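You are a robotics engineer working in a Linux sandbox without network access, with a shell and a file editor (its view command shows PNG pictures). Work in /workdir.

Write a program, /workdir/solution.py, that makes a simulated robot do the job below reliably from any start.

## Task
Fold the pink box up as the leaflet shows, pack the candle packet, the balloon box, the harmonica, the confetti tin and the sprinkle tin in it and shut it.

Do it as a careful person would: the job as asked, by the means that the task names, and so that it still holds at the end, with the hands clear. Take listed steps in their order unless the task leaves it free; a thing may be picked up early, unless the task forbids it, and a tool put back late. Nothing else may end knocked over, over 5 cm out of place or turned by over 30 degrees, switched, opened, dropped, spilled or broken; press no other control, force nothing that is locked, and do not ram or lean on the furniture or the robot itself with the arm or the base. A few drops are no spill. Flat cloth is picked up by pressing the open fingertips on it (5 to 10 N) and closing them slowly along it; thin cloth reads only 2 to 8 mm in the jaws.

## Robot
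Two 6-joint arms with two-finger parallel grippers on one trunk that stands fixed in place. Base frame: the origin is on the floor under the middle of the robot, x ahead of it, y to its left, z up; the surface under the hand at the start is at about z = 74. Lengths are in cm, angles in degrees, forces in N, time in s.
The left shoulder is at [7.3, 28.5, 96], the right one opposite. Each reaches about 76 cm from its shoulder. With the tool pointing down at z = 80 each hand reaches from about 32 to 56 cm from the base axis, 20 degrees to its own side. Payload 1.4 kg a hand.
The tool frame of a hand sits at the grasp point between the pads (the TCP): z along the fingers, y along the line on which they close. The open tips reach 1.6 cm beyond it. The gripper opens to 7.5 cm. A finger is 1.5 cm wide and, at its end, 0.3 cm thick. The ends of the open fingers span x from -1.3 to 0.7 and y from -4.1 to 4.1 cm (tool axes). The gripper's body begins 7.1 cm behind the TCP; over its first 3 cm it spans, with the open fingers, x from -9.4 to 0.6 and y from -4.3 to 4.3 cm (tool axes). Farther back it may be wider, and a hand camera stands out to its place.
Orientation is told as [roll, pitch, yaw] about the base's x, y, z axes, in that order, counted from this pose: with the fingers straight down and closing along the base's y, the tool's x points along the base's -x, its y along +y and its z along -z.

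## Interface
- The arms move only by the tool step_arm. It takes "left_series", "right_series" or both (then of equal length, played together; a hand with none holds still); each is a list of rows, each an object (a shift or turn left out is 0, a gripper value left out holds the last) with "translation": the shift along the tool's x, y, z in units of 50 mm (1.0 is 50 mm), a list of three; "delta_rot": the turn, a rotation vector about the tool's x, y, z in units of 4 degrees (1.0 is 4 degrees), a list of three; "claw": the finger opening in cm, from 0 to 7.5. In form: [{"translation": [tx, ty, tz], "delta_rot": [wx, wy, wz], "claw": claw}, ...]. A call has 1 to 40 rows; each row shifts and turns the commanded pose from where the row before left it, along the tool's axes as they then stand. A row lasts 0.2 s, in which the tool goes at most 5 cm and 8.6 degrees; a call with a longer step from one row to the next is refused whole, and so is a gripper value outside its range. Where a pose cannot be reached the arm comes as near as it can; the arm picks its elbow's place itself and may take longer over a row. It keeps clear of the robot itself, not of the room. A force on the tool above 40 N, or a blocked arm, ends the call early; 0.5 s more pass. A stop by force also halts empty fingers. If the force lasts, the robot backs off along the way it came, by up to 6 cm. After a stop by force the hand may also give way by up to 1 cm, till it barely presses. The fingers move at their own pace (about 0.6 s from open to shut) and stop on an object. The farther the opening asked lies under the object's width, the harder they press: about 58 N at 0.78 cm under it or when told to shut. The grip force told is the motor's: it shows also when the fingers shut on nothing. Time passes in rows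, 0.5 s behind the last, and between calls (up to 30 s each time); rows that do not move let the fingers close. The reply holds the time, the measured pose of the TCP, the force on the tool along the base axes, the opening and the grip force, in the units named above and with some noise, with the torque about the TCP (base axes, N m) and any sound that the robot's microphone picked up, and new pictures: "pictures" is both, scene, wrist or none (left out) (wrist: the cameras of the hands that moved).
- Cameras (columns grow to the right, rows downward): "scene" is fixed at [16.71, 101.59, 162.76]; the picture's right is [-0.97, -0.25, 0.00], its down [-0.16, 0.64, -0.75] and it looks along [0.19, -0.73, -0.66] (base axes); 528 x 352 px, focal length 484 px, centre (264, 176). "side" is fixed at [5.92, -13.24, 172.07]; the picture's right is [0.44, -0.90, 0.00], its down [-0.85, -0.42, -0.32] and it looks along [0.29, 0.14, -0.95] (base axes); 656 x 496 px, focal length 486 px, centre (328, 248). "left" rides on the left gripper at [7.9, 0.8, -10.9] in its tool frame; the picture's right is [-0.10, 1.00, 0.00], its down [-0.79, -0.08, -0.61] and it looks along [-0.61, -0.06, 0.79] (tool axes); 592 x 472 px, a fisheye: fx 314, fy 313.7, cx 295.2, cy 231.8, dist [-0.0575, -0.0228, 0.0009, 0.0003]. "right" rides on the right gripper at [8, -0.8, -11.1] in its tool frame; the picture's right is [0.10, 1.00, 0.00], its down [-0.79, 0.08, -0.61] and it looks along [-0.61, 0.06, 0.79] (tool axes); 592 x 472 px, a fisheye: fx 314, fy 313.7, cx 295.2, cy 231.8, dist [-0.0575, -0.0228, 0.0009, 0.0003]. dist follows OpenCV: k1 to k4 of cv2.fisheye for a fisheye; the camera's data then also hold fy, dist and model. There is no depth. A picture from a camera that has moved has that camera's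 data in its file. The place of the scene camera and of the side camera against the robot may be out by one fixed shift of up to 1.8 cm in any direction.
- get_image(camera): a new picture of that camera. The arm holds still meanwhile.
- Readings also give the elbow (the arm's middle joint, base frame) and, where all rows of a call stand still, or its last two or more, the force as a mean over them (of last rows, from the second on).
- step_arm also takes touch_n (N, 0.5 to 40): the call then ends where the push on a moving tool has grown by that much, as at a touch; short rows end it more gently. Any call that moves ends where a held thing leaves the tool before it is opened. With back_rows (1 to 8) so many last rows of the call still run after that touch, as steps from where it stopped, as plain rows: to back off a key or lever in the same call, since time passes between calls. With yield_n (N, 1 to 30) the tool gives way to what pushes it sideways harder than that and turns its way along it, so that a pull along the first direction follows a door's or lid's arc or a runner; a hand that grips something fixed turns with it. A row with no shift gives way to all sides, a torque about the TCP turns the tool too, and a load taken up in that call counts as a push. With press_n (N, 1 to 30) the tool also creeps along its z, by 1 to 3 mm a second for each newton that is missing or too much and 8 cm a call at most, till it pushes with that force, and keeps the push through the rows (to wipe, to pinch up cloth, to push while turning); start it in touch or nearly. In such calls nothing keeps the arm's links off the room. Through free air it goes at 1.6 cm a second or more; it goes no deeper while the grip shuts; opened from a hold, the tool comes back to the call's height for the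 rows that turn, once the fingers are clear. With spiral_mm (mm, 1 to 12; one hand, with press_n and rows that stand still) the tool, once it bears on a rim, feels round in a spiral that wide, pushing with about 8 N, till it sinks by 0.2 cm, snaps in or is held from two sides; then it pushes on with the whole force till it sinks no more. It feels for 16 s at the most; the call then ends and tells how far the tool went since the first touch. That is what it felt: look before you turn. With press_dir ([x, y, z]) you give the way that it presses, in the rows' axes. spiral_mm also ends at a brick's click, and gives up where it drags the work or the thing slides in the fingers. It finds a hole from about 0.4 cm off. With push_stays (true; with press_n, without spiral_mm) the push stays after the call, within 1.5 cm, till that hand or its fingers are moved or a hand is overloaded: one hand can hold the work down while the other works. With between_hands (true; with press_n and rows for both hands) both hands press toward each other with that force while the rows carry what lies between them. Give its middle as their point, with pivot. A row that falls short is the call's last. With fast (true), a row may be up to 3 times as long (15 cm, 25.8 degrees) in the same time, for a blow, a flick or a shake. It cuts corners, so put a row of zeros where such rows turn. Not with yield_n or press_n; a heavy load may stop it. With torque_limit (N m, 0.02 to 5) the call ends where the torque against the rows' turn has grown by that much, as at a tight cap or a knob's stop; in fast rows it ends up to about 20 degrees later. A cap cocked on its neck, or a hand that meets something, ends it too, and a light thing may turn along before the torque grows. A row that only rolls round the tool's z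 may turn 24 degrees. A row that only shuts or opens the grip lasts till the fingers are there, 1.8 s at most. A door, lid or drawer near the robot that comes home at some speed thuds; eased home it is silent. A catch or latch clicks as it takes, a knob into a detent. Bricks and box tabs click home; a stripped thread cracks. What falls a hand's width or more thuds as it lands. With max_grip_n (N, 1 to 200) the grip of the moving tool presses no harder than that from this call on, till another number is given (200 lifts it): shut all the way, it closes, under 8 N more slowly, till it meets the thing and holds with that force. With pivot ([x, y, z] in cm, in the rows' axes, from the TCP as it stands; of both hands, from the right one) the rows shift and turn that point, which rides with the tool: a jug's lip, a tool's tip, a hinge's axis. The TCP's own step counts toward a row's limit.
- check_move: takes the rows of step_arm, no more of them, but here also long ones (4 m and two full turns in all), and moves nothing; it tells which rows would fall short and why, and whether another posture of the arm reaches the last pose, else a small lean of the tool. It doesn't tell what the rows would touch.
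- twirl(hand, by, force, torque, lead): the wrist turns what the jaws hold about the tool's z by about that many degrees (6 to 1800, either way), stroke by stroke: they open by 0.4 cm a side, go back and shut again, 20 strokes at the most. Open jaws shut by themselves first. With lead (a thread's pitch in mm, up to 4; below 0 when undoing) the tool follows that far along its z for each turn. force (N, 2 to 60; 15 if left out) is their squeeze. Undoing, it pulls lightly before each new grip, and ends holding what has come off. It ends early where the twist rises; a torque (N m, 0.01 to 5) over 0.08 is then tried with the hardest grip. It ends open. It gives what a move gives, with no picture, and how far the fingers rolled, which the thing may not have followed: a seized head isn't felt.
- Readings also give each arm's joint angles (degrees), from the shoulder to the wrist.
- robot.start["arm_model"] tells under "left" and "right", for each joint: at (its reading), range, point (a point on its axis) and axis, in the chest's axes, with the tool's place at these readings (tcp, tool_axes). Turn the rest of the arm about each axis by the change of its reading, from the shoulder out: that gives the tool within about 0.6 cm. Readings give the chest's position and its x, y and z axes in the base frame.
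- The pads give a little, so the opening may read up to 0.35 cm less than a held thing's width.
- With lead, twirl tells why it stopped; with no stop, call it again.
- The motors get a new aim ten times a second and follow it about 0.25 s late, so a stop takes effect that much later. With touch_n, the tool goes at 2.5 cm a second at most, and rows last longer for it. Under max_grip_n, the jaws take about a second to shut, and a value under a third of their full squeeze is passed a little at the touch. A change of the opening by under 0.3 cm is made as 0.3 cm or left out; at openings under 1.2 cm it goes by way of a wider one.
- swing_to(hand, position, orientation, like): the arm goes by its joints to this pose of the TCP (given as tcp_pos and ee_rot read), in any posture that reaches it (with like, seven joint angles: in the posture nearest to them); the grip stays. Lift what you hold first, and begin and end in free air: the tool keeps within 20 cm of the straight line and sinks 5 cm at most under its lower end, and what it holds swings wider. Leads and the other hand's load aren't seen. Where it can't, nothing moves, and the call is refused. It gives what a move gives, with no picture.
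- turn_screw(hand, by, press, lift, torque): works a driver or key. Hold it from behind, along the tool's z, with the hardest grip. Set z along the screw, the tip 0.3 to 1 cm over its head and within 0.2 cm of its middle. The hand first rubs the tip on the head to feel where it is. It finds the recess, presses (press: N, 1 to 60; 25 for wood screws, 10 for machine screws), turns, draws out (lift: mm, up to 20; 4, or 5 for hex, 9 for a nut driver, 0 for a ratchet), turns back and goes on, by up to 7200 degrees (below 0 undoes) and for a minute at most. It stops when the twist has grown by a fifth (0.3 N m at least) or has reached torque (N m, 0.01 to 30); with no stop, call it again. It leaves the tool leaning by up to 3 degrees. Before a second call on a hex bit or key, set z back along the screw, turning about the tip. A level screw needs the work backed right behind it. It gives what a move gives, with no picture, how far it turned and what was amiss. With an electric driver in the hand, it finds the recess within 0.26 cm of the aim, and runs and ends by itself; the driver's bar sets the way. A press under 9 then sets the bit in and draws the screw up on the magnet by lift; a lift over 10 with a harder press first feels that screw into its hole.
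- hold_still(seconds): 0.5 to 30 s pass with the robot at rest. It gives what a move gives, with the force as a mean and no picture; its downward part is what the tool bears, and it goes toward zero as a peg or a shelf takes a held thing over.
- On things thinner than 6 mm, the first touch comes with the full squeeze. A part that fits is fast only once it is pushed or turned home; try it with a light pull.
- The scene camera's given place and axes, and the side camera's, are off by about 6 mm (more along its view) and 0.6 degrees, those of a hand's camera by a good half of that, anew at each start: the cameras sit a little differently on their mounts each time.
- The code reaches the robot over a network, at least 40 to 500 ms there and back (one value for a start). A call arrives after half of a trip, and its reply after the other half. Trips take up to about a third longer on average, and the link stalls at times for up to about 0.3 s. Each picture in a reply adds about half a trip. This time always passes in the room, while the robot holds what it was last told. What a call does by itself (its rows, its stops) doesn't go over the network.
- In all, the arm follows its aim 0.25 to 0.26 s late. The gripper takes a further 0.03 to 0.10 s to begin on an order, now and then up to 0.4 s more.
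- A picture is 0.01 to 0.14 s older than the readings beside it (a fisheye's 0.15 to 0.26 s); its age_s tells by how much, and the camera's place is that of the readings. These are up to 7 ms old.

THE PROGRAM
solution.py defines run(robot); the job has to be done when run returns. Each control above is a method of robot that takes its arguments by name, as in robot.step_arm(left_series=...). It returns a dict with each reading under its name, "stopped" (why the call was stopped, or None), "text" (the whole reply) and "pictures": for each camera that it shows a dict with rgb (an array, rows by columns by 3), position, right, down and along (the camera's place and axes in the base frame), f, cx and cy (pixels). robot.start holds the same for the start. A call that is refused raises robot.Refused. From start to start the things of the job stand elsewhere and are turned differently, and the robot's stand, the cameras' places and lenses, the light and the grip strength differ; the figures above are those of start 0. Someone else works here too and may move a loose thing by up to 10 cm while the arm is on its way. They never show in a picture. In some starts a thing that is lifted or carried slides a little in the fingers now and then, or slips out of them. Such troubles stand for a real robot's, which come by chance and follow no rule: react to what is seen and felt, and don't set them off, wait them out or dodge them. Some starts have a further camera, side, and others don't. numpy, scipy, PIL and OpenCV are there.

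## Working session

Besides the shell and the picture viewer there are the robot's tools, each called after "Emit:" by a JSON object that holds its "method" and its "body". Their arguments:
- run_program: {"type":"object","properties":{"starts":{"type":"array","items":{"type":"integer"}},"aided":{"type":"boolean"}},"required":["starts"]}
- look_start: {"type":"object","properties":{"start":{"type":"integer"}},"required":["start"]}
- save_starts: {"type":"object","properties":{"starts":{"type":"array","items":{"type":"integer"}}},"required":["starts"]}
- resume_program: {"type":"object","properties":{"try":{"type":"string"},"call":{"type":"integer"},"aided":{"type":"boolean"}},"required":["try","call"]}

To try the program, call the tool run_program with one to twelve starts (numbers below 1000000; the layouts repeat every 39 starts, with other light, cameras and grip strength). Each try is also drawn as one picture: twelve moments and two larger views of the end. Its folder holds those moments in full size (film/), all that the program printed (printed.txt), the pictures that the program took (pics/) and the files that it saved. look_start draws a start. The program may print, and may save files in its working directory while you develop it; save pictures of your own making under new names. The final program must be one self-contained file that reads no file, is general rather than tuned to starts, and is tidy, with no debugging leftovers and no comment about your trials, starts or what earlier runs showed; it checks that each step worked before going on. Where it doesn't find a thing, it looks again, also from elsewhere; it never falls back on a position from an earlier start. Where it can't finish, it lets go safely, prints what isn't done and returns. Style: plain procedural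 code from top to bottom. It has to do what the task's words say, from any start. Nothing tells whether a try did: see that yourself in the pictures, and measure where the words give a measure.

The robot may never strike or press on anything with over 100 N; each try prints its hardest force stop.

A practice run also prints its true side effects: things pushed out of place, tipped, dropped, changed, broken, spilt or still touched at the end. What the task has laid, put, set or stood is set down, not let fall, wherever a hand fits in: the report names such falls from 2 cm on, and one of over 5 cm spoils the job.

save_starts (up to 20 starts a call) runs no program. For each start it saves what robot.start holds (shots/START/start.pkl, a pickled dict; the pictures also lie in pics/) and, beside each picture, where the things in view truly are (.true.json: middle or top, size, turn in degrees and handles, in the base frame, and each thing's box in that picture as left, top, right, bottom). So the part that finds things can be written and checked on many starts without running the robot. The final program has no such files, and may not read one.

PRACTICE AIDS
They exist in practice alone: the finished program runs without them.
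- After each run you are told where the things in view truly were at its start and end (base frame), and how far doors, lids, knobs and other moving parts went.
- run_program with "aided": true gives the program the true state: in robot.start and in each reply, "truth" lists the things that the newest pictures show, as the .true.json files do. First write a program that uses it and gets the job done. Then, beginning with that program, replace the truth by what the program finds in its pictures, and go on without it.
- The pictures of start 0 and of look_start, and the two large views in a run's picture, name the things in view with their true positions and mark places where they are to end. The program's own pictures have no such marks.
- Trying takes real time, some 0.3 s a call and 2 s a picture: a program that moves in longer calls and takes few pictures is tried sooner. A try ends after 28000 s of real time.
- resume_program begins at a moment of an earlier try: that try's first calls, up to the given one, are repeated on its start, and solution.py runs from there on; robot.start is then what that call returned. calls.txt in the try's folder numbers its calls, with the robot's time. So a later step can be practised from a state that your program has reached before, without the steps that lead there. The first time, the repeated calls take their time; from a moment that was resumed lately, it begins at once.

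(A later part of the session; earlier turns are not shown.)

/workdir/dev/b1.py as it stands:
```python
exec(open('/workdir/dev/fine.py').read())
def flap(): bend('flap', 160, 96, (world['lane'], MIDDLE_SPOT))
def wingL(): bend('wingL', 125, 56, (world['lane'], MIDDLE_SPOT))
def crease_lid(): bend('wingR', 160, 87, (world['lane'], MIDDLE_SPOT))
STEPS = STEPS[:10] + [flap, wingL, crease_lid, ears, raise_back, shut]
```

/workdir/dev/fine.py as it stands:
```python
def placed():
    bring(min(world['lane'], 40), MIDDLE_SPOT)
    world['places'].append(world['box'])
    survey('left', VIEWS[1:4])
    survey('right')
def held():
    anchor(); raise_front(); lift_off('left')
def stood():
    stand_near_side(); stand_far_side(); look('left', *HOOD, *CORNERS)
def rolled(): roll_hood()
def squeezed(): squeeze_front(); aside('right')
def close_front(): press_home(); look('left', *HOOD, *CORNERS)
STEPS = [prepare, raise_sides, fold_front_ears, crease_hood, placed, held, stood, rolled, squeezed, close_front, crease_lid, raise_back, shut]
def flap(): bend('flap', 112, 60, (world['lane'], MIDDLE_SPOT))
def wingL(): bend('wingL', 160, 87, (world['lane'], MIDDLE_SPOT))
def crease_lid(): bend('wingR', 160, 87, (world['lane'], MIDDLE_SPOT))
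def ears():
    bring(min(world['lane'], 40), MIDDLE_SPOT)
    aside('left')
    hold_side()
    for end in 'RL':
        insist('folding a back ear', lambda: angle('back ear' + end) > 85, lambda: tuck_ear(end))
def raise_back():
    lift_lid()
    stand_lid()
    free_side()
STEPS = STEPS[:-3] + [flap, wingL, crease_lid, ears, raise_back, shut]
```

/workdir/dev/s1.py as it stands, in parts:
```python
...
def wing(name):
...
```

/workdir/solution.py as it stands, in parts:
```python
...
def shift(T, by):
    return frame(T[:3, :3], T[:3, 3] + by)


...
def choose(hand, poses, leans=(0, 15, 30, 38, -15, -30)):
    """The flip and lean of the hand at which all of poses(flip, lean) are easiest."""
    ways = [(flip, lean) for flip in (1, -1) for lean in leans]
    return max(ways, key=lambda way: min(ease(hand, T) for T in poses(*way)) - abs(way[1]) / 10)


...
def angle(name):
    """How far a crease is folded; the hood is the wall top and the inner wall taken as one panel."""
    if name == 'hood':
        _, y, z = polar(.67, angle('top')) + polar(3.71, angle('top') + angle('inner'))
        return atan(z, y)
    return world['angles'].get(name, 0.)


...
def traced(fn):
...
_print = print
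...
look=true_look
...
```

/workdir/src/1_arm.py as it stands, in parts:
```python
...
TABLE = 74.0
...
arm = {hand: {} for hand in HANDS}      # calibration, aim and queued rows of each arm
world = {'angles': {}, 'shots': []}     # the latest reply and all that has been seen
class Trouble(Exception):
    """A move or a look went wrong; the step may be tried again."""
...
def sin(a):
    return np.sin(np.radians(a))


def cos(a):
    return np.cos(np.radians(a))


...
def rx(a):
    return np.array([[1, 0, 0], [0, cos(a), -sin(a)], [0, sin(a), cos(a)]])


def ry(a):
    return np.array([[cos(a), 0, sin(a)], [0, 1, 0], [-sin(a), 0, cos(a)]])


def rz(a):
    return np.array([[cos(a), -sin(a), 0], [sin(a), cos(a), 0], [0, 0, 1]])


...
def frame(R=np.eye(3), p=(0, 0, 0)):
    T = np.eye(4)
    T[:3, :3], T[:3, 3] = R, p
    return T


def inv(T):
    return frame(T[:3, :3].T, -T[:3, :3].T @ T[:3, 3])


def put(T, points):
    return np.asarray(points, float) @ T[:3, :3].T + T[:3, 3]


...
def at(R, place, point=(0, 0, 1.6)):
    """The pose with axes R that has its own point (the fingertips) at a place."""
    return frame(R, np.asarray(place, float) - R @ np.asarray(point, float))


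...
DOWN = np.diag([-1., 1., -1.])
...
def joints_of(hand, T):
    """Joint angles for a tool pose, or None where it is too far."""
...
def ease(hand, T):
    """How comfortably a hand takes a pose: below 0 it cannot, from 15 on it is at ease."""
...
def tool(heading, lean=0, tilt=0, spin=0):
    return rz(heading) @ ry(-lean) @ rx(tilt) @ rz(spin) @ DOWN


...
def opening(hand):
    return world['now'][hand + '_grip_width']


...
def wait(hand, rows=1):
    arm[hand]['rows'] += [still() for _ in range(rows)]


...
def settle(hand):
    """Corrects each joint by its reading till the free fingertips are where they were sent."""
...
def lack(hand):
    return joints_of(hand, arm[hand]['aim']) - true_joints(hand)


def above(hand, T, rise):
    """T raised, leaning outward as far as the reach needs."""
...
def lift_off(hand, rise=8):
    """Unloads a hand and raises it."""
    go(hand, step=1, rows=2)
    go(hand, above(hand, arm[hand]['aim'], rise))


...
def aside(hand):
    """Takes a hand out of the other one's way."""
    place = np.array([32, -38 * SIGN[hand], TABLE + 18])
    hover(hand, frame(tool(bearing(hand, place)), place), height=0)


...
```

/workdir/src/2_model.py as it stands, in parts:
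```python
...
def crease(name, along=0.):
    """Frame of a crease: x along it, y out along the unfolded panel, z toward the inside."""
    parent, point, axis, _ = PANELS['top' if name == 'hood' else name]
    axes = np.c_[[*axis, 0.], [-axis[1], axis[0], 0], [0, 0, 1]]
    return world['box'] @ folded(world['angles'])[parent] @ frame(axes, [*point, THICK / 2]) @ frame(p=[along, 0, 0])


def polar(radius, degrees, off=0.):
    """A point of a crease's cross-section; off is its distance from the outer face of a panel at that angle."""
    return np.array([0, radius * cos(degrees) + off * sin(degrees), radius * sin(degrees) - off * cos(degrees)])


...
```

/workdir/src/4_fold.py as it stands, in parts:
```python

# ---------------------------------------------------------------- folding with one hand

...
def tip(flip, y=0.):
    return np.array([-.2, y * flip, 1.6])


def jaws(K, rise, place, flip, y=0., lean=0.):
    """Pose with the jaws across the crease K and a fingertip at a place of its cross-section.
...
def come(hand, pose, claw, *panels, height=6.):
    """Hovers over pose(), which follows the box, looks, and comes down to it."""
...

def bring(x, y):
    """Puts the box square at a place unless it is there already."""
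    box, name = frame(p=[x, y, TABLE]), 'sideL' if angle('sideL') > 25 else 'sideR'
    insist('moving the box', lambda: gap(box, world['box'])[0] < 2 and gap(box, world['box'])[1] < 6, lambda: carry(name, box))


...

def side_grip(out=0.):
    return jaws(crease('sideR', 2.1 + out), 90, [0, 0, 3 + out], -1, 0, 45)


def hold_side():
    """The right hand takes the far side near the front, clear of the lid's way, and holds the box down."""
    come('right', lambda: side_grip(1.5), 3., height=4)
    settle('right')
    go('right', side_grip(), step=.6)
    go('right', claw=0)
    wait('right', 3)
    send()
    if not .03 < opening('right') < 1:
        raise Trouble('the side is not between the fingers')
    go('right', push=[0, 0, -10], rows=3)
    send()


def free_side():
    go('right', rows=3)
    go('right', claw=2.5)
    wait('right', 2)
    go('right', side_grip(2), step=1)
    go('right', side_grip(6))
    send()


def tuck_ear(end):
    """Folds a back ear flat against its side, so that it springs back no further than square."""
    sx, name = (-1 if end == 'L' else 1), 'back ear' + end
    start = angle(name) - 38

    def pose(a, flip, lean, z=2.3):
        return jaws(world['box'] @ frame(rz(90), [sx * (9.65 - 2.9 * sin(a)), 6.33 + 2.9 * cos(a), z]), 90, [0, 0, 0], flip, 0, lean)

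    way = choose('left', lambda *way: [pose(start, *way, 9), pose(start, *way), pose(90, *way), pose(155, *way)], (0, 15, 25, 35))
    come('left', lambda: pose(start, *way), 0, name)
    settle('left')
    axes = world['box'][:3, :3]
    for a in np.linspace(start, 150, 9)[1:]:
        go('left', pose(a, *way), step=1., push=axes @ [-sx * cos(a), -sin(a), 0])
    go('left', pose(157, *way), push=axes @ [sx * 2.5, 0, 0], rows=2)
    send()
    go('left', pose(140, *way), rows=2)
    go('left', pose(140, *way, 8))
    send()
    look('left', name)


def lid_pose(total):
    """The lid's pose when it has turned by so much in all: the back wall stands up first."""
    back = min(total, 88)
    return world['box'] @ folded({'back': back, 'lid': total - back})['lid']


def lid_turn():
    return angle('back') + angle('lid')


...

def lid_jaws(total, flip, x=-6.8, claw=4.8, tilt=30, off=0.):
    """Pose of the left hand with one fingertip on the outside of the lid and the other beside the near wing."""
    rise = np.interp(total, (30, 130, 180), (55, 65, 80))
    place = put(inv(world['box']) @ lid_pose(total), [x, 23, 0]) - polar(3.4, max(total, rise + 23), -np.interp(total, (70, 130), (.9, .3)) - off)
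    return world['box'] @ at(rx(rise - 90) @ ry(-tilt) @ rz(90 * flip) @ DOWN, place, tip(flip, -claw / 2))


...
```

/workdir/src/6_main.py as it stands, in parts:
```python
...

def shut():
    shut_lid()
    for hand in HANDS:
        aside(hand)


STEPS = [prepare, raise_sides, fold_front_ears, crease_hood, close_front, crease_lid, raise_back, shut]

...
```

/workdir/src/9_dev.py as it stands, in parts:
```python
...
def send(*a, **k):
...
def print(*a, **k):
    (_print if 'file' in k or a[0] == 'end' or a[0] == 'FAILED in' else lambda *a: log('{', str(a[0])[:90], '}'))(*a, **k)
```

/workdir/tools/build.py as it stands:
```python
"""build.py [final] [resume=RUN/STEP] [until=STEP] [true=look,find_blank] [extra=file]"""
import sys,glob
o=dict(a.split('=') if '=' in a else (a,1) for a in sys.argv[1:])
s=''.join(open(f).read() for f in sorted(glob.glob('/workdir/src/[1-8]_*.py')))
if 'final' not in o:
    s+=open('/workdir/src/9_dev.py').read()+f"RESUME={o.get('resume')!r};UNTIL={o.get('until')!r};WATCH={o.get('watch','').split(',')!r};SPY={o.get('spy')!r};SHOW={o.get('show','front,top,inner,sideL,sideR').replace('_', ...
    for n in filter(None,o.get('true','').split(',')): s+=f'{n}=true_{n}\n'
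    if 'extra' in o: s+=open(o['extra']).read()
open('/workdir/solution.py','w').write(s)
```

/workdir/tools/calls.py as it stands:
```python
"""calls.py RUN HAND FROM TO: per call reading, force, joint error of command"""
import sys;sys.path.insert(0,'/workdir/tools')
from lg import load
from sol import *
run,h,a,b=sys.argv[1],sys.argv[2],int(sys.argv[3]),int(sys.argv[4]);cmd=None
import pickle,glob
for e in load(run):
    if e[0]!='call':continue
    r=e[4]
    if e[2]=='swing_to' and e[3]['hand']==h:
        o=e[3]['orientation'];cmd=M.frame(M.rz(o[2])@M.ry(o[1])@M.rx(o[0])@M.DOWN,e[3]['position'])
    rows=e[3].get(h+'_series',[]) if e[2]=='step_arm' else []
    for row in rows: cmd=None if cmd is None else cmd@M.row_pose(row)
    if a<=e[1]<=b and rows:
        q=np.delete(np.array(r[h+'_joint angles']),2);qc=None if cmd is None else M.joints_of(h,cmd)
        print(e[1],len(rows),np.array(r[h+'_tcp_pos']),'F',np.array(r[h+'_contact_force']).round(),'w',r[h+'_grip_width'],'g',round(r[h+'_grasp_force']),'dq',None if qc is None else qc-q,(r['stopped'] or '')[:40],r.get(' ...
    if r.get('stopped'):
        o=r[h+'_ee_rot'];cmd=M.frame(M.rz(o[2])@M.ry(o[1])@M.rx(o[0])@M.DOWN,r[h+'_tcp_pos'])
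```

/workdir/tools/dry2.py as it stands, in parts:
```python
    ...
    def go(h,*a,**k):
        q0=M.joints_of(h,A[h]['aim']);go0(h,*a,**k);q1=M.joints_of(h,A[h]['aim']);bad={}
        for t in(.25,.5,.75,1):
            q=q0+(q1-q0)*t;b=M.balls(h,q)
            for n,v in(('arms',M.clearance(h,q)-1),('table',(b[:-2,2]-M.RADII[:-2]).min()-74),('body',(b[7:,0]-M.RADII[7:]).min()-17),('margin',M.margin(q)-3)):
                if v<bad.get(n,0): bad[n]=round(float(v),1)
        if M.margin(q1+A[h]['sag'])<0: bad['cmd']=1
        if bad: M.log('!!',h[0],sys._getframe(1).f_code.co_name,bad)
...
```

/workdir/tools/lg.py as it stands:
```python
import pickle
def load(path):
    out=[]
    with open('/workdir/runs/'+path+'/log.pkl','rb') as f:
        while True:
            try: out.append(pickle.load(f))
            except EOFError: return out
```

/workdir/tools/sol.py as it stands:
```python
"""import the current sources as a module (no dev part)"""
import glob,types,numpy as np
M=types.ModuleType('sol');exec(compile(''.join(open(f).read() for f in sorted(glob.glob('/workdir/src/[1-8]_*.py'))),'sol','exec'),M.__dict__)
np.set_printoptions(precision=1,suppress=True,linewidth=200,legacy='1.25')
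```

View /workdir/tmp/a.png

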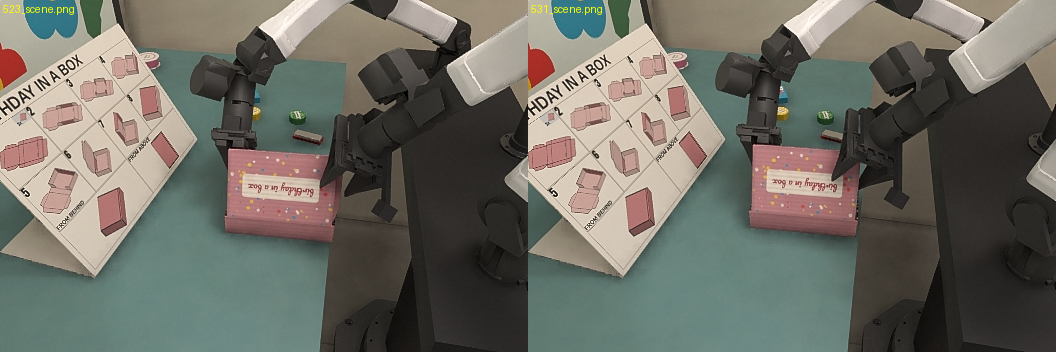

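```bash
cd /workdir
cat > tmp/q.py <<'E'
import sys;sys.path.insert(0,'/workdir/tools')
from sol import *
import numpy as np
M.world['angles']=dict(sideL=89,sideR=89,front=89,top=90,inner=88,back=42,lid=6)
def park():
    M.arm['left']['aim']=M.frame(M.tool(20),[32,38,92]); M.arm['right']['aim']=M.frame(M.tool(-20),[32,-38,92])
for bx,by,yaw in((37,3,10),(37,3,15),(40,3,0),(40,3,10),(40,3,15),(40,6,15),(44,3,10),(44,3,15),(44,6,15),(44,0,10)):
    M.world['box']=M.frame(M.rz(yaw),[bx,by,74]);park()
    T=M.jaws(M.crease('sideR',2.1),90,[0,0,3],1,0,45);q=M.joints_of('right',T)
    e=[round(M.ease('right',U)) for U in (T,M.above('right',T,6))]
    M.arm['right']['aim']=T
    print(bx,by,yaw,e,q.round(),[[round(M.ease('left',M.lid_jaws(t,f))) for t in(48,80,110,130,150,180)] for f in(1,-1)])
M.world['box']=M.frame(M.rz(4),[39,13,74]);park();M.arm['right']['aim']=M.side_grip()
for sx in(-1,1):
  def pose(a, flip, lean, z=2.3):
        return M.jaws(M.world['box'] @ M.frame(M.rz(90), [sx * (9.65 - 2.9 * M.sin(a)), 6.33 + 2.9 * M.cos(a), z]), 90, [0, 0, 0], flip, 0, lean)
  print(sx,{(f,l):round(min(M.ease('left',T) for T in [pose(-38,f,l,9),pose(-38,f,l),pose(90,f,l),pose(155,f,l)])) for f in(1,-1) for l in(0,15,25,35)})
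E
python tmp/q.py; python tools/calls.py 106_start32 left 389 424 | cut -c1-100 | head -30
```

```text
37 3 10 [12, 12] [ 21.  60.  79.  29.  46. 106.] [[-42, -33, -39, -42, -43, -45], [-35, -26, -19, -15, -11, -8]]
37 3 15 [15, 15] [ 22.  65.  70.  39.  45. 100.] [[-56, -43, -48, -50, -51, -51], [-44, -31, -21, -15, -9, -4]]
40 3 0 [2, 2] [ 19.  58.  85.  19.  48. 116.] [[5, -6, -17, -22, -24, -25], [5, 5, 5, 5, 5, 5]]
40 3 10 [14, 14] [ 20.  67.  66.  38.  46. 104.] [[-24, -26, -34, -37, -38, -39], [-17, -8, -1, 3, 7, 10]]
40 3 15 [15, 15] [21. 73. 53. 48. 45. 98.] [[-38, -36, -42, -44, -45, -46], [-26, -13, -3, 3, 9, 14]]
40 6 15 [15, 15] [ 24.  75.  48.  48.  46. 102.] [[-37, -29, -38, -40, -42, -43], [-26, -13, -3, 3, 9, 14]]
44 3 10 [14, 13] [ 19.  79.  39.  53.  46. 102.] [[-2, -20, -28, -31, -32, -33], [7, 15, 15, 15, 15, 15]]
390 37 [26.1 21.2 83.6] F [ 2. -0. -0.] w 0.0 g 38 dq None  
392 5 [26.4 21.5 77.5] F [-0. -0.  0.] w 0.0 g 38 dq None  
393 2 [26.2 21.6 77.6] F [-0. -0. -0.] w 0.0 g 39 dq None  
394 2 [26.5 21.3 77.8] F [ 1.  0. -1.] w 0.0 g 38 dq None  
395 2 [26.6 21.1 78. ] F [ 0.  0. -1.] w 0.0 g 39 dq None  
396 19 [27.1 19.3 78. ] F [2. 4. 3.] w 0.0 g 38 dq None  
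397 5 [30.7 17.2 83.6] F [ 1.  0. -0.] w 0.0 g 38 dq None  
399 3 [26.6 20.9 83.7] F [ 1. -1.  0.] w 0.0 g 38 dq None  
401 5 [26.6 21.  77.6] F [-0. -0.  1.] w 0.0 g 38 dq None  
402 2 [26.3 20.8 77.6] F [-0.  0. -1.] w 0.0 g 38 dq None  
403 2 [26.2 20.7 77.9] F [-0. -0. -1.] w 0.0 g 39 dq None  
404 2 [26.3 20.7 77.9] F [-1.  2. -0.] w 0.0 g 38 dq None  
405 19 [27.3 19.2 78.1] F [1. 5. 2.] w 0.0 g 39 dq None  
406 5 [30.5 16.8 83.6] F [ 0. -1.  0.] w 0.0 g 38 dq None  
408 3 [26.8 21.5 83.6] F [ 2. -1.  0.] w 0.0 g 39 dq None  
410 5 [26.9 21.4 77.5] F [1. 0. 0.] w 0.0 g 38 dq None  
411 2 [26.5 21.3 77.6] F [-0. -0. -1.] w 0.0 g 39 dq None  
412 2 [27.  20.7 78.1] F [ 0.  0. -1.] w 0.0 g 38 dq None  
413 2 [26.2 21.1 77.9] F [ 1. -0. -1.] w 0.0 g 38 dq None  
414 19 [27.4 18.9 78.2] F [2. 5. 4.] w 0.0 g 39 dq None  
415 5 [30.6 16.9 83.6] F [-0.  0.  0.] w 0.0 g 38 dq None  
417 6 [27.6 21.8 83.6] F [ 1. -0.  0.] w 0.0 g 38 dq None  
419 5 [27.4 21.9 77.6] F [-1.  0.  1.] w 0.0 g 38 dq None  
420 2 [27.3 21.8 77.6] F [ 0. -0. -1.] w 0.0 g 38 dq None  
421 2 [27.6 21.5 77.9] F [-0.  0. -1.] w 0.0 g 38 dq None  
422 19 [29.3 16.7 77.6] F [ 4.  1. -2.] w 0.0 g 39 dq None  
423 5 [30.3 17.2 83.4] F [-0. -1. -1.] w 0.0 g 38 dq None  Traceback (most recent call last):
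  File "/workdir/tmp/q.py", line 12, in <module>
    print(bx,by,yaw,e,q.round(),[[round(M.ease('left',M.lid_jaws(t,f))) for t in(48,80,110,130,150,180)] for f in(1,-1)])
                      ^^^^^^^
AttributeError: 'NoneType' object has no attribute 'round'
```

```bash
cd /workdir && python - <<'E'
p='src/4_fold.py'; s=open(p).read()
i=s.index('def lid_jaws(')
s=s[:i]+'''def lid_jaws(total, x=-11.2, claw=4.8, off=0.):
    """Pose of the left hand with one fingertip on the outside of the lid and the other at x, beside the near wing."""
    share, rise = np.interp(total, (75, 122, 150, 170), (0, 1, 1, .3)), np.interp(total, (30, 122, 150, 180), (55, 76, 78, 86))
    R = rx(rise - 90) @ ry(-15 * share) @ rz(25 * share - 90) @ DOWN
    edge = put(inv(world['box']) @ lid_pose(total), [x + claw * R[0, 1], 23, 0])
    place = edge - polar(3.4 + 1.2 * share, max(total, rise + 30), -np.interp(total, (70, 130), (.9, .4)) - off)
    return world['box'] @ at(R, place, tip(1, claw / 2))


def shut_lid():
    """The left hand shuts the lid and guides the near wing in, while the right one holds the box."""
    hold_side(1)
    across = world['box'][:3, 0]
    go('right', push=[0, 0, -10] - 2 * across, rows=2)
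    send()
    come('left', lambda: lid_jaws(lid_turn(), off=2.5), 4.8, 'back', 'lid')
    go('left', lid_jaws(lid_turn(), off=1), step=1.5)
    for total in np.linspace(lid_turn(), 124, 9)[1:]:
        go('left', lid_jaws(total), push=lid_pose(total)[:3, 2] * 2, step=1.2)
    send()
    extra = np.zeros(6)
    for total, x, side in ((124, -10.1, 3), (124, -9.3, 4.5), (128, -9.3, 4.5), (136, -9.3, 4.5), (142, -9.3, 4.5), (148, -9.3, 4.5)):
        go('left', lid_jaws(total, x), push=lid_pose(total)[:3, 2] * 2 + side * across, more=extra, step=.6, rows=3)
        send()
        extra = extra + .6 * lack('left')
    go('left', lid_jaws(148, -11.2, 7), push=lid_pose(148)[:3, 2], claw=7, step=.6, rows=3)
    send()
    free_side(1)
    aside('right')
    for total, force in ((160, 2), (168, 3), (175, 4), (180, 8), (180, 20), (180, 2), (176, 0), (170, 0), (160, 0), (145, 0)):
        go('left', lid_jaws(total, -11.2, 7), push=[0, 0, -force], point=tip(1, 3.5), step=.7, rows=3)
        send()
    lift_off('left', 4)
    look('left', 'back', 'lid')
'''
i=s.index('def side_grip('); j=s.index('def tuck_ear(')
s=s[:i]+'''def side_grip(flip, out=0.):
    return jaws(crease('sideR', 2.1 + out), 90, [0, 0, 3 + out], flip, 0, 45)


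def hold_side(flip):
    """The right hand takes the far side near the front and holds the box down; with flip 1 it is clear of the lid's way."""
    come('right', lambda: side_grip(flip, 1.5), 3., height=4)
    settle('right')
    go('right', side_grip(flip), step=.6)
    go('right', claw=0)
    wait('right', 3)
    send()
    if not .03 < opening('right') < 1:
        raise Trouble('the side is not between the fingers')
    go('right', push=[0, 0, -10], rows=3)
    send()


def free_side(flip):
    go('right', rows=3)
    go('right', claw=2.5)
    wait('right', 2)
    go('right', side_grip(flip, 2), step=1)
    go('right', side_grip(flip, 6))
    send()


'''+s[j:]
s=s.replace("pose(155, *way)], (0, 15, 25, 35))","pose(155, *way)], (0, 15, -15) if end == 'L' else (0, 15, 25, 35))")
s=s.replace('''def bring(x, y):
    """Puts the box square at a place unless it is there already."""
    box, name = frame(p=[x, y, TABLE]),''','''def bring(x, y, yaw=0):
    """Puts the box at a place unless it is there already."""
    box, name = frame(rz(yaw), [x, y, TABLE]),''')
open(p,'w').write(s)
for p in ('src/6_main.py','dev/fine.py'):
    s=open(p).read()
    s=s.replace("hold_side()","hold_side(-1)").replace("free_side()","free_side(-1)")
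    s=s.replace("def shut():\n","def place_box():\n    aside('right')\n    bring(min(world['lane'], 42), 2.5, 10)\n    aside('left')\n\n\ndef shut():\n").replace("raise_back, shut]","raise_back, place_box, shut]")
    open(p,'w').write(s)
E
sed -i 's/raise_back, shut\]/raise_back, place_box, shut]/' dev/b1.py
python tools/build.py true=look,find_blank extra=dev/b1.py && for s in 32 23 0; do python tools/dry2.py $s | tail -4 | cut -c1-700; done; python tools/build.py true=look,find_blank resume=106_start32/raise_back extra=dev/b1.py watch=shut_lid show=back,lid,flap,wingL,wingR spy=scene
```

```text
EARS 203: hold_side tuck_ear(R) tuck_ear(L) 
RAISE_BACK 219: lift_lid stand_lid push_lid free_side 
PLACE_BOX 227: carry(sideL) 
SHUT 232: shut_lid hold_side free_side 
EARS 201: hold_side tuck_ear(R) tuck_ear(L) 
RAISE_BACK 218: lift_lid stand_lid push_lid free_side 
PLACE_BOX 226: carry(sideL) 
SHUT 231: shut_lid hold_side !! l shut_lid {'body': -0.1} free_side 
EARS 203: hold_side tuck_ear(R) tuck_ear(L) 
RAISE_BACK 219: lift_lid stand_lid push_lid free_side 
PLACE_BOX 227: carry(sideL) 
SHUT 232: shut_lid hold_side free_side 
```

Emit:
{"method": "resume_program", "body": {"try": "106_start32", "call": 439, "aided": true}}

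```text
start 32: the program ran to its end; ended at 1187 s after 66 calls; force stops 0; side effects: none; picture: runs/107_start32/film.png
truly, at the start (base frame, cm): pink box middle [44.0, 9.8, 74.1], turned 15.0 degrees; candle packet middle [54.3, -30.5, 74.8], turned 23.0 degrees; pink box inside top [44.0, 9.9, 74.3], turned 15.0 degrees; balloon box middle [54.0, -11.6, 74.9], turned -99.0 degrees; harmonica middle [36.4, -12.3, 74.8], turned 165.0 degrees; confetti tin middle [40.0, -21.0, 74.8], turned 108.0 degrees; sprinkle tin middle [51.5, -20.6, 74.9], turned 158.0 degrees; pink box left side middle [32.8, 6.7, 74.1], turned to 0.0 degrees (shut 90.0, open 0.0); pink box left back ear middle [30.6, 14.9, 74.1], turned to 0.0 degrees (shut 90.0, open 0.0); pink box left front ear middle [35.1, -1.7, 74.1], turned to 0.0 degrees (shut 90.0, open 0.0); pink box back wall middle [41.7, 18.1, 74.1], turned to -0.0 degrees (shut 90.0, open 0.0); pink box left lid wing middle [29.3, 23.3, 74.1], turned to 0.0 degrees (shut 90.0, open 0.0); pink box front wall middle [46.3, 1.4, 74.1], turned to -0.0 degrees (shut 90.0, open 0.0); pink box lid middle [39.6, 25.9, 74.1], turned to -0.0 degrees (shut 90.0, open 0.0); pink box wall top middle [46.9, -0.8, 74.1], turned to -0.0 degrees (shut 90.0, open 0.0); pink box inner wall middle [47.5, -2.9, 74.1], turned to 0.0 degrees (shut 90.0, open 0.0)
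truly, at the end (base frame, cm): pink box middle [40.2, 0.9, 74.1], turned 15.0 degrees; candle packet middle [54.3, -30.5, 74.8], turned 23.0 degrees; pink box inside top [40.2, 1.0, 74.3], turned 15.0 degrees; balloon box middle [54.0, -11.6, 74.9], turned -99.0 degrees; harmonica middle [36.4, -12.3, 74.8], turned 165.0 degrees; confetti tin middle [40.0, -21.0, 74.8], turned 108.0 degrees; sprinkle tin middle [51.5, -20.6, 74.9], turned 158.0 degrees; pink box lid middle [38.4, 7.8, 83.1], turned to 54.6 degrees (shut 90.0, open 0.0); pink box lid flap middle [39.2, 4.7, 88.3], turned to 98.9 degrees (shut 90.0, open 0.0); pink box right lid wing middle [47.6, 8.8, 83.0], turned to 91.2 degrees (shut 90.0, open 0.0); pink box back wall middle [38.2, 8.5, 75.7], turned to 52.6 degrees (shut 90.0, open 0.0); pink box left lid wing middle [29.3, 4.0, 83.0], turned to 67.3 degrees (shut 90.0, open 0.0); pink box right back ear middle [45.8, 8.9, 76.1], turned to 88.9 degrees (shut 90.0, open 0.0); pink box left back ear middle [31.4, 5.1, 76.1], turned to 88.2 degrees (shut 90.0, open 0.0); pink box wall top middle [41.8, -5.3, 78.0], turned to 90.9 degrees (shut 90.0, open 0.0); pink box front wall middle [41.9, -5.6, 76.1], turned to 89.2 degrees (shut 90.0, open 0.0)
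truly, parts that move: pink box left side turns from 90 (shut) to 0 (open) degrees: 0 at the start, 0 to 89.5 on the way, 89.3 at the end; pink box left back ear turns from 90 (shut) to 0 (open) degrees: 0 at the start, 0 to 172 on the way, 88.2 at the end; pink box left front ear turns from 90 (shut) to 0 (open) degrees: 0 at the start, 0 to 89.5 on the way, 89.5 at the end; pink box back wall turns from 90 (shut) to 0 (open) degrees: -0 at the start, -0 to 90.7 on the way, 52.6 at the end; pink box left lid wing turns from 90 (shut) to 0 (open) degrees: 0 at the start, 0 to 97.2 on the way, 67.3 at the end; pink box front wall turns from 90 (shut) to 0 (open) degrees: -0 at the start, -0 to 89.2 on the way, 89.2 at the end; pink box lid turns from 90 (shut) to 0 (open) degrees: -0 at the start, -0.8 to 92.6 on the way, 54.6 at the end; pink box wall top turns from 90 (shut) to 0 (open) degrees: -0 at the start, -0 to 90.9 on the way, 90.9 at the end
end 505 {'sL': 89, 'feL': 90, 'beL': 88, 'fr': 89, 'top': 91, 'in': 88, 'back': 61, 'lid': 61, 'wL': 67, 'sR': 90, 'feR': 90, 'beR': 91, 'wR': 91, 'flap': 99}
```

```bash
cd /workdir && cat runs/107_start32/trace.txt | grep -v " r \[" | cut -c1-300
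```

```text
PLACE_BOX 439: carry(sideL) [442 sL=89 @39,13/3] [445 sL=89 @40,2/8] 
SHUT 446: shut_lid hold_side 
  <459 back=40 lid=6 flap=99 wL=67 @40.2,2.5/9 t0 l [-8.6 21.5 14.1] F [-1.  0.  0.] w4.8> [460 back=40 lid=6 @40,2/9] 
  <462 lid=27 flap=99 wL=67 wR=91 @40.2,2.5/10 t0 l [-8.9  2.4 10.3] F [ 1. -3. -1.] w4.8> 
  <464 lid=27 flap=99 wL=91 wR=91 @40.2,2.5/10 t0 l [-7.3  2.3 10.4] F [ 3. -2. -0.] w4.8> 
  <466 lid=28 flap=99 wL=94 wR=91 @40.2,2.5/10 t1 l [-7.   2.2 10.6] F [ 4. -4. -1.] w4.8> 
  <468 lid=30 flap=99 wL=96 wR=91 @40.2,2.4/10 t0 l [-7.   2.1 10.2] F [ 4. -4. -2.] w4.8> 
  <470 lid=37 flap=99 wL=97 wR=91 @40.2,2.4/10 t0 l [-7.   1.3  9.6] F [ 3. -4. -1.] w4.8> 
  <472 lid=45 flap=99 wL=97 wR=91 @40.2,2.4/10 t0 l [-7.1  0.5  8.9] F [ 3. -5. -2.] w4.9> 
  <474 lid=50 flap=99 wL=93 wR=91 @40.2,2.4/10 t0 l [-7.1  0.   8.4] F [ 4. -4. -3.] w4.9> 
  <476 lid=49 flap=99 wL=84 wR=91 @40.2,2.3/10 t0 l [-7.9 -0.2  8.1] F [-1. -1. -1.] w7.0> free_side 
  <482 back=91 lid=63 flap=99 wL=86 @40.1,2.1/11 t0 l [-7.9 -0.4  6.7] F [ 1. -2. -1.] w7.0> 
  <484 back=91 lid=76 flap=99 wL=86 @40.1,2.1/11 t0 l [-8.  -0.5  5.5] F [ 0. -0. -1.] w7.0> 
  <486 back=91 lid=86 flap=99 wL=87 @40.1,2.1/11 t0 l [-8.1 -0.6  4.3] F [ 0. -2. -2.] w7.0> 
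  <488 back=91 lid=92 flap=99 wL=87 @40.1,2.1/11 t0 l [-8.2 -0.6  3.6] F [ 0. -3. -6.] w7.0> 
  <490 back=91 lid=93 flap=99 wL=87 @40.1,2.1/11 t0 l [-8.3 -0.6  3.3] F [ -1.   1. -21.] w7.0> 
  <492 back=91 lid=92 flap=99 wL=87 @40.1,2.1/11 t0 l [-8.1 -0.6  3.7] F [ 0. -1.  1.] w7.0> 
  <494 back=88 lid=87 flap=99 wL=87 @40.2,1.9/11 t0 l [-7.8 -0.7  4.6] F [-0.  1. -0.] w7.0> 
  <496 back=85 lid=83 flap=99 wL=87 @40.3,1.9/11 t0 l [-7.8 -0.7  5.4] F [-0.  2.  0.] w7.0> 
  <498 back=84 lid=74 flap=99 wL=87 @40.3,1.9/11 t0 l [-8.  -0.5  6.6] F [-2.  3. -0.] w7.0> 
  <500 back=75 lid=66 flap=99 wL=86 @40.2,1.8/11 t0 l [-8.1  0.6  8.1] F [-1.  1.  0.] w7.0> 
  <502 back=61 lid=61 flap=99 wL=67 @40.2,0.9/15 t0 l [-7.9  2.  12.1] F [-0.  1.  1.] w7.0> [503 back=61 lid=61 @40,1/15] 
```

```bash
cd /workdir
cat > dev/b2.py <<'E'
exec(open('/workdir/dev/b1.py').read())
def squared():
    K = crease('flap')
    def grip(flip, rise=89, out=1.3, off=0.): return jaws(crease('flap'), rise, polar(out, rise, off), flip)
    flip, _ = choose('left', lambda flip, _: [grip(flip)], (0,))
    come('left', lambda: grip(flip, out=3.6), 3, 'flap', height=3)
    for rise in (89, 87, 85, 83):
        go('left', grip(flip, rise), claw=3, step=1); settle('left')
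        go('left', claw=0); wait('left', 3); send()
        go('left', claw=3); wait('left', 2); go('left', grip(flip, rise, 6)); send()
        look('left', 'flap')
        if angle('flap') < 92: break
    lift_off('left', 4)
_src = open('solution.py').read()
_f = _src[_src.index('def shut_lid():'):_src.index('# ------', _src.index('def shut_lid():'))]
_f = _f[:_f.index("    for total, force in ((160, 2)")] + '''
    back = world['box'][:3, 1]
    for total, force, drag in ((160, 2, 0), (165, 2, 0), (152, 0, .4), (160, 2, .8), (168, 3, 1.), (175, 4, 1.), (180, 8, 0), (180, 15, -1), (180, 25, -1), (180, 2, 0), (176, 0, 0), (170, 0, 0), (160, 0, 0), (145, 0, 0)):
        go('left', shift(lid_jaws(total, -11.2, 7), back * drag), push=[0, 0, -force], point=tip(1, 3.5), step=.7, rows=3)
        send()
    lift_off('left', 4)
    look('left', 'back', 'lid')
'''
exec(_f); shut_lid = traced(shut_lid)
STEPS.insert(13, squared)
E
python tools/build.py true=look,find_blank resume=105_start32/crease_lid extra=dev/b2.py watch=shut_lid show=back,lid,flap,wingL,wingR spy=scene
python - <<'E'
s=open('/workdir/dev/b2.py').read()
src=open('/workdir/src/4_fold.py').read()
f=src[src.index('def shut_lid():'):src.index("    for total, force in ((160, 2)")]
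i=s.index("_src ="); j=s.index("    back = world")
s=s[:i]+f+s[j:].replace("'''\nexec(_f); ","")
open('/workdir/dev/b2.py','w').write(s)
E
python tools/build.py true=look,find_blank resume=105_start32/crease_lid extra=dev/b2.py watch=shut_lid show=back,lid,flap,wingL,wingR spy=scene; python -c "
exec(open('/workdir/solution.py').read()); _print([s.__name__ for s in STEPS])"
```

```text
['prepare', 'raise_sides', 'fold_front_ears', 'crease_hood', 'placed', 'held', 'stood', 'rolled', 'squeezed', 'close_front', 'flap', 'wingL', 'crease_lid', 'squared', 'ears', 'raise_back', 'place_box', 'shut']
```

Emit:
{"method": "resume_program", "body": {"try": "105_start32", "call": 371, "aided": true}}

```text
start 32: the program ran to its end; ended at 1179 s after 133 calls; force stops 0; side effects: none; picture: runs/108_start32/film.png
truly, at the start (base frame, cm): pink box middle [44.0, 9.8, 74.1], turned 15.0 degrees; candle packet middle [54.3, -30.5, 74.8], turned 23.0 degrees; pink box inside top [44.0, 9.9, 74.3], turned 15.0 degrees; balloon box middle [54.0, -11.6, 74.9], turned -99.0 degrees; harmonica middle [36.4, -12.3, 74.8], turned 165.0 degrees; confetti tin middle [40.0, -21.0, 74.8], turned 108.0 degrees; sprinkle tin middle [51.5, -20.6, 74.9], turned 158.0 degrees; pink box left side middle [32.8, 6.7, 74.1], turned to 0.0 degrees (shut 90.0, open 0.0); pink box left back ear middle [30.6, 14.9, 74.1], turned to 0.0 degrees (shut 90.0, open 0.0); pink box left front ear middle [35.1, -1.7, 74.1], turned to 0.0 degrees (shut 90.0, open 0.0); pink box back wall middle [41.7, 18.1, 74.1], turned to -0.0 degrees (shut 90.0, open 0.0); pink box left lid wing middle [29.3, 23.3, 74.1], turned to 0.0 degrees (shut 90.0, open 0.0); pink box front wall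 middle [46.3, 1.4, 74.1], turned to -0.0 degrees (shut 90.0, open 0.0); pink box lid middle [39.6, 25.9, 74.1], turned to -0.0 degrees (shut 90.0, open 0.0); pink box wall top middle [46.9, -0.8, 74.1], turned to -0.0 degrees (shut 90.0, open 0.0); pink box inner wall middle [47.5, -2.9, 74.1], turned to 0.0 degrees (shut 90.0, open 0.0)
truly, at the end (base frame, cm): pink box middle [51.0, -10.7, 74.1], turned 50.0 degrees; candle packet middle [54.3, -30.5, 74.8], turned 23.0 degrees; pink box inside top [50.9, -10.6, 74.3], turned 50.0 degrees; balloon box middle [59.5, -15.6, 74.9], turned -132.0 degrees; harmonica middle [38.4, -19.2, 74.8], turned 176.0 degrees; confetti tin middle [40.2, -22.8, 74.8], turned 108.0 degrees; sprinkle tin middle [53.2, -21.9, 74.9], turned 151.0 degrees; pink box left lid wing middle [35.8, -10.7, 83.1], turned to 67.2 degrees (shut 90.0, open 0.0); pink box left side middle [44.8, -18.1, 76.1], turned to 89.1 degrees (shut 90.0, open 0.0); pink box left back ear middle [41.4, -12.4, 76.1], turned to 91.6 degrees (shut 90.0, open 0.0); pink box right lid wing middle [48.0, 3.7, 83.2], turned to 91.2 degrees (shut 90.0, open 0.0); pink box wall top middle [55.9, -14.8, 78.0], turned to 90.8 degrees (shut 90.0, open 0.0); pink box lid flap middle [39.9, -1.4, 88.1], turned to 95.2 degrees (shut 90.0, open 0.0); pink box inner wall middle [55.6, -14.6, 76.1], turned to 88.2 degrees (shut 90.0, open 0.0); pink box front wall middle [56.1, -15.0, 76.1], turned to 89.2 degrees (shut 90.0, open 0.0); pink box lid middle [41.3, -2.6, 82.2], turned to 12.0 degrees (shut 90.0, open 0.0)
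truly, parts that move: pink box left side turns from 90 (shut) to 0 (open) degrees: 0 at the start, 0 to 89.2 on the way, 89.1 at the end; pink box left back ear turns from 90 (shut) to 0 (open) degrees: 0 at the start, 0 to 172 on the way, 91.6 at the end; pink box left front ear turns from 90 (shut) to 0 (open) degrees: 0 at the start, 0 to 89.5 on the way, 89.5 at the end; pink box back wall turns from 90 (shut) to 0 (open) degrees: -0 at the start, -0.1 to 90.7 on the way, 46 at the end; pink box left lid wing turns from 90 (shut) to 0 (open) degrees: 0 at the start, 0 to 88.7 on the way, 67.2 at the end; pink box front wall turns from 90 (shut) to 0 (open) degrees: -0 at the start, -0 to 89.2 on the way, 89.2 at the end; pink box lid turns from 90 (shut) to 0 (open) degrees: -0 at the start, -0.9 to 31.9 on the way, 12 at the end; pink box wall top turns from 90 (shut) to 0 (open) degrees: -0 at the start, -0 to 90.8 on the way, 90.8 at the end
end 504 {'sL': 89, 'feL': 90, 'beL': 92, 'fr': 89, 'top': 91, 'in': 88, 'back': 46, 'lid': 12, 'wL': 67, 'sR': 89, 'feR': 90, 'beR': 91, 'wR': 91, 'flap': 95}
```

```bash
cd /workdir && cat runs/108_start32/trace.txt | grep -v " r \[" | cut -c1-300
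```

```text
SQUARED 371: [373 flap=99 @39,13/4] [380 flap=88 @39,13/4] 
EARS 381: hold_side [384 @39,13/4] tuck_ear(R) [391 beR=0 @39,13/3] [398 beR=91 @38,13/3] tuck_ear(L) [400 beL=0 @38,13/3] [406 beL=35 @38,13/6] tuck_ear(L) [408 beL=35 @38,13/5] [414 beL=92 @38,13/5] 
RAISE_BACK 414: lift_lid [416 back? lid=-0 @38,13/5] [423 back=11 lid=-1 @38,13/5] stand_lid push_lid [425 back? lid=-1 @38,13/4] [428 back=42 lid=6 @38,13/4] free_side 
PLACE_BOX 429: carry(sideL) [432 sL=89 @38,13/4] [435 sL=89 @40,2/8] 
SHUT 436: shut_lid hold_side 
  <449 back=41 lid=5 flap=88 wL=67 @40.2,2.6/10 t0 l [-8.5 21.6 13.9] F [-0.  0.  0.] w4.8> [450 back=41 lid=5 @40,3/10] <STOP 451 stopped in row 28 (right hand): the held thing left the tool; the comm> 
  <453 lid=10 flap=88 wL=67 wR=91 @42.9,-2.6/28 t1 l [-8.1  9.6 10.7] F [ 1. -2. -0.] w4.8> 
  <455 lid=11 flap=88 wL=69 wR=91 @42.9,-2.6/28 t1 l [-6.6  8.5 10.9] F [ 3. -2. -1.] w4.8> 
  <457 lid=11 flap=88 wL=71 wR=91 @42.9,-2.4/26 t1 l [-6.6  8.4 10.9] F [ 5. -2.  1.] w4.8> 
  <459 lid=12 flap=88 wL=71 wR=91 @42.9,-2.4/26 t0 l [-6.5  8.3 10.6] F [ 3. -2. -2.] w4.8> 
  <461 lid=13 flap=88 wL=72 wR=91 @42.9,-2.4/26 t0 l [-6.5  7.9  9.9] F [ 3. -1. -2.] w4.8> 
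  <463 lid=14 flap=88 wL=68 wR=91 @42.9,-2.4/26 t0 l [-6.5  7.8  8.9] F [ 1. -2. -2.] w4.8> 
  <465 back=90 lid=14 wL=68 wR=91 @42.9,-2.4/26 t0 l [-6.7  7.2  8.3] F [ 0. -2. -1.] w4.8> 
  <467 lid=14 wL=67 wR=91 @42.9,-2.4/26 t0 l [-8.4  6.5  8.2] F [-1. -2. -2.] w7.0> free_side 
  <473 back=91 lid=25 flap=88 wL=67 @42.9,-3.1/27 t0 l [-7.8  6.3  7.2] F [ 1. -3. -2.] w7.0> 
  <475 back=91 lid=32 flap=88 wL=67 @42.9,-3.2/27 t0 l [-7.7  6.3  6.5] F [ 1. -2. -2.] w7.0> 
  <477 back=80 lid=21 flap=88 wL=67 wR=91 @44.1,-4.5/31 t0 l [-7.8 10.2  7.5] F [-1.  1. -0.] w7.0> 
  <479 back=84 lid=24 flap=88 wL=67 wR=91 @44.2,-4.8/32 t0 l [-7.2 10.1  7. ] F [ 1. -1. -3.] w7.0> 
  <481 back=89 lid=28 flap=88 wL=67 wR=91 @44.3,-4.9/32 t0 l [-7.   9.4  6.3] F [ 0. -2. -3.] w7.0> 
  <483 back=79 lid=19 flap=88 wL=67 wR=91 @46.8,-8.0/42 t0 l [-5.2 16.3  4.2] F [-1. -1. -1.] w7.0> 
  <485 back=59 lid=15 flap=88 wL=67 wR=91 @50.4,-10.6/50 t0 l [-4.3 21.3  2.4] F [-0. -0.  0.] w7.0> 
  <487 back=53 lid=14 flap=88 wL=67 wR=91 @50.5,-10.6/51 t0 l [-5.1 22.3  0.5] F [-1. -0. -1.] w7.0> 
  <489 back=51 lid=13 flap=95 wL=67 wR=91 @50.5,-10.6/51 t0 l [-5.3 22.6  0. ] F [ -0.   0. -10.] w7.0> 
  <491 back=51 lid=13 flap=95 wL=67 wR=91 @51.0,-10.6/49 t11 l [-4.8 20.1  3.9] F [0. 0. 1.] w7.0> 
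  <493 back=51 lid=13 flap=95 wL=67 wR=91 @51.0,-10.6/49 t11 l [-4.6 20.1  4.6] F [0. 1. 2.] w7.0> 
  <495 back=52 lid=13 flap=95 wL=67 wR=91 @51.0,-10.7/49 t11 l [-4.5 20.2  5.5] F [0. 2. 0.] w7.0> 
  <497 back=52 lid=13 flap=95 wL=67 wR=91 @51.0,-10.7/50 t8 l [-4.2 20.8  6.6] F [ 0.  1. -0.] w7.0> 
  <499 back=46 lid=12 flap=95 wL=67 wR=91 @51.0,-10.7/50 t0 l [-3.8 21.5  8.2] F [1. 1. 0.] w7.0> 
  <501 back=46 lid=12 flap=95 wL=67 wR=91 @51.0,-10.7/50 t0 l [-3.7 21.6 12.1] F [ 0.  0. -0.] w7.0> [502 back=46 lid=12 @51,-11/50] 
```

```bash
cd /workdir && grep " r \[" runs/108_start32/trace.txt | cut -c1-200 | head -8; grep " r \[" runs/107_start32/trace.txt | cut -c1-200 | head -8; cat > tmp/q.py <<'E'
import sys;sys.path.insert(0,'/workdir/tools')
from lg import load
for run,a,b in(('108_start32',444,454),('107_start32',454,463)):
  for e in load(run):
    if e[0]=='call' and e[2]=='step_arm' and a<=e[1]<=b:
        r=e[4]; print(e[1],{k:(len(v) if isinstance(v,list) else v) for k,v in e[3].items()},r['right_tcp_pos'],r['right_ee_rot'],r['right_contact_force'],r['right_moment'],r['right_grip_width'],r['right_grasp_force'],r['left_contact_force'])
E
python tmp/q.py
```

```text
  <438 back=41 flap=88 wR=91 @40.0,2.0/8 t0 r [ 9.7 -3.6  8.6] F [ 2. -0. -0.] w3.0> [439 @40,2/8] 
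  <441 back=41 flap=88 wR=91 @40.0,2.0/8 t0 r [ 9.7 -3.5  4.8] F [ 1.  1. -0.] w3.0> 
  <443 back=41 flap=88 wR=91 @40.2,2.6/10 t0 r [ 9.9 -2.8  4.3] F [ 1.  1. -3.] w0.1> 
  <445 back=41 flap=88 wR=91 @40.2,2.6/10 t0 r [ 9.8 -3.   3.9] F [  3.   1. -14.] w0.1> 
  <447 back=41 flap=88 wR=91 @40.2,2.6/10 t0 r [ 9.7 -3.   3.9] F [ -1.   1. -14.] w0.1> 
  <469 lid=14 wL=67 wR=91 @42.7,-2.7/26 t0 r [ 6.9 -4.6  8.2] F [-1.  1.  0.] w2.5> 
  <471 back=90 lid=13 flap=88 wL=67 @42.8,-3.0/27 t0 r [-27.  -26.4  17.5] F [ 0. -0. -0.] w2.5> 
  <448 back=41 flap=99 wR=91 @40.0,2.2/8 t0 r [ 9.7 -3.6  8.7] F [ 1. -1.  1.] w3.0> [449 @40,2/8] 
  <451 back=41 wR=91 @40.0,2.2/8 t0 r [ 9.6 -3.5  4.8] F [ 1.  1. -1.] w3.0> 
  <453 back=40 lid=6 wR=91 @40.2,2.5/9 t0 r [ 9.9 -2.2  4.3] F [ 2.  1. -3.] w0.1> 
  <455 back=40 lid=6 wR=91 @40.2,2.6/9 t0 r [ 9.8 -2.5  3.9] F [ -0.   1. -14.] w0.1> 
  <457 back=40 lid=6 wR=91 @40.2,2.5/9 t0 r [ 9.7 -2.4  3.9] F [ -3.   1. -14.] w0.1> 
  <478 back=91 lid=49 flap=99 wL=84 wR=91 @40.1,2.3/10 t0 r [ 9.7 -8.3  9.2] F [-0.  0. -0.] w2.5> 
  <480 back=91 lid=49 flap=99 wL=84 @40.1,2.2/11 t0 r [-16.7 -38.8  16.3] F [-0.  1. -1.] w2.5> 
444 {'right_series': 7} [50.77, -0.12, 79.46] [-2.7, 47.1, -84.3] [-2.6, -1.8, 14.0] [-0.18, -0.07, -0.03] 0.15 50.6 [1.3, 0.7, -0.1]
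446 {'right_series': 3} [50.66, -0.13, 79.46] [-2.9, 47.2, -84.2] [0.8, -1.0, 13.7] [-0.32, -0.06, -0.06] 0.15 50.9 [0.9, 0.5, 0.3]
448 {'left_series': 22} [50.66, -0.12, 79.46] [-2.9, 47.2, -84.2] [0.0, -2.1, 13.9] [-0.4, -0.08, 0.01] 0.15 51.0 [0.5, 0.0, -0.5]
451 {'left_series': 28} [50.81, 0.28, 80.37] [-1.3, 50.0, -82.3] [1.3, -1.0, 3.2] [-0.31, -0.02, 0.05] 0.0 38.7 [-1.5, 0.2, 0.6]
452 {'left_series': 5, 'right_series': 5} [50.61, -0.01, 79.46] [-1.3, 45.5, -82.8] [1.9, 1.0, 16.5] [-1.1, 0.0, 0.22] 0.0 38.2 [-1.6, 1.6, 0.0]
454 {'left_series': 4} [50.6, -0.01, 79.45] [-1.3, 45.4, -82.9] [2.7, 0.5, 17.7] [-1.21, 0.01, 0.2] 0.0 38.5 [-3.6, 0.1, 0.7]
454 {'right_series': 7} [50.73, 0.2, 79.5] [-3.3, 47.0, -84.6] [0.3, -0.9, 14.2] [0.0, -0.04, -0.01] 0.15 50.8 [2.2, -0.3, 0.0]
456 {'right_series': 3} [50.57, 0.2, 79.49] [-3.4, 47.3, -84.4] [3.3, -0.2, 14.0] [-0.55, -0.01, 0.01] 0.15 50.9 [1.4, 0.1, -0.1]
458 {'left_series': 22} [50.56, 0.2, 79.49] [-3.4, 47.3, -84.4] [3.0, 0.2, 14.2] [-0.54, -0.05, 0.05] 0.15 51.1 [1.0, 0.1, -0.4]
461 {'left_series': 28} [50.53, 0.2, 79.49] [-3.1, 47.4, -83.9] [2.9, -0.3, 13.1] [-0.49, -0.07, 0.17] 0.15 50.9 [-1.7, 2.3, 1.4]
463 {'left_series': 4} [50.53, 0.2, 79.49] [-3.0, 47.4, -83.9] [3.1, 0.4, 13.5] [-0.39, -0.06, 0.11] 0.15 51.4 [-3.0, 1.8, 0.4]
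```

```bash
cd /workdir
sed -i "s/return jaws(crease('sideR', 2.1 + out), 90, \[0, 0, 3 + out\], flip, 0, 45)/return jaws(crease('sideR', 1.7 + out), 90, [0, 0, 3.1 + out], flip, 0, 45 if flip < 0 else 37)/" src/4_fold.py
python - <<'E'
p='/workdir/dev/b2.py'; s=open(p).read()
s=s.replace("(142, -9.3, 4.5), (148, -9.3, 4.5)","(142, -9.3, 4.5), (146, -9.3, 4.5)").replace("lid_jaws(148,","lid_jaws(146,")
open(p,'w').write(s)
E
python tools/build.py true=look,find_blank extra=dev/b2.py; sed -i 's/^STEPS.insert(13, squared)/STEPS.insert(13, squared) if not DRY else 0/' dev/b2.py; python tools/dry2.py 32 | tail -2 | cut -c1-300;  python tools/build.py true=look,find_blank resume=108_start32/place_box extra=dev/b2.py watch=shut_lid show=back,lid,flap,wingL,wingR spy=scene
```

```text
PLACE_BOX 241: carry(sideL) 
SHUT 246: shut_lid hold_side free_side 
```

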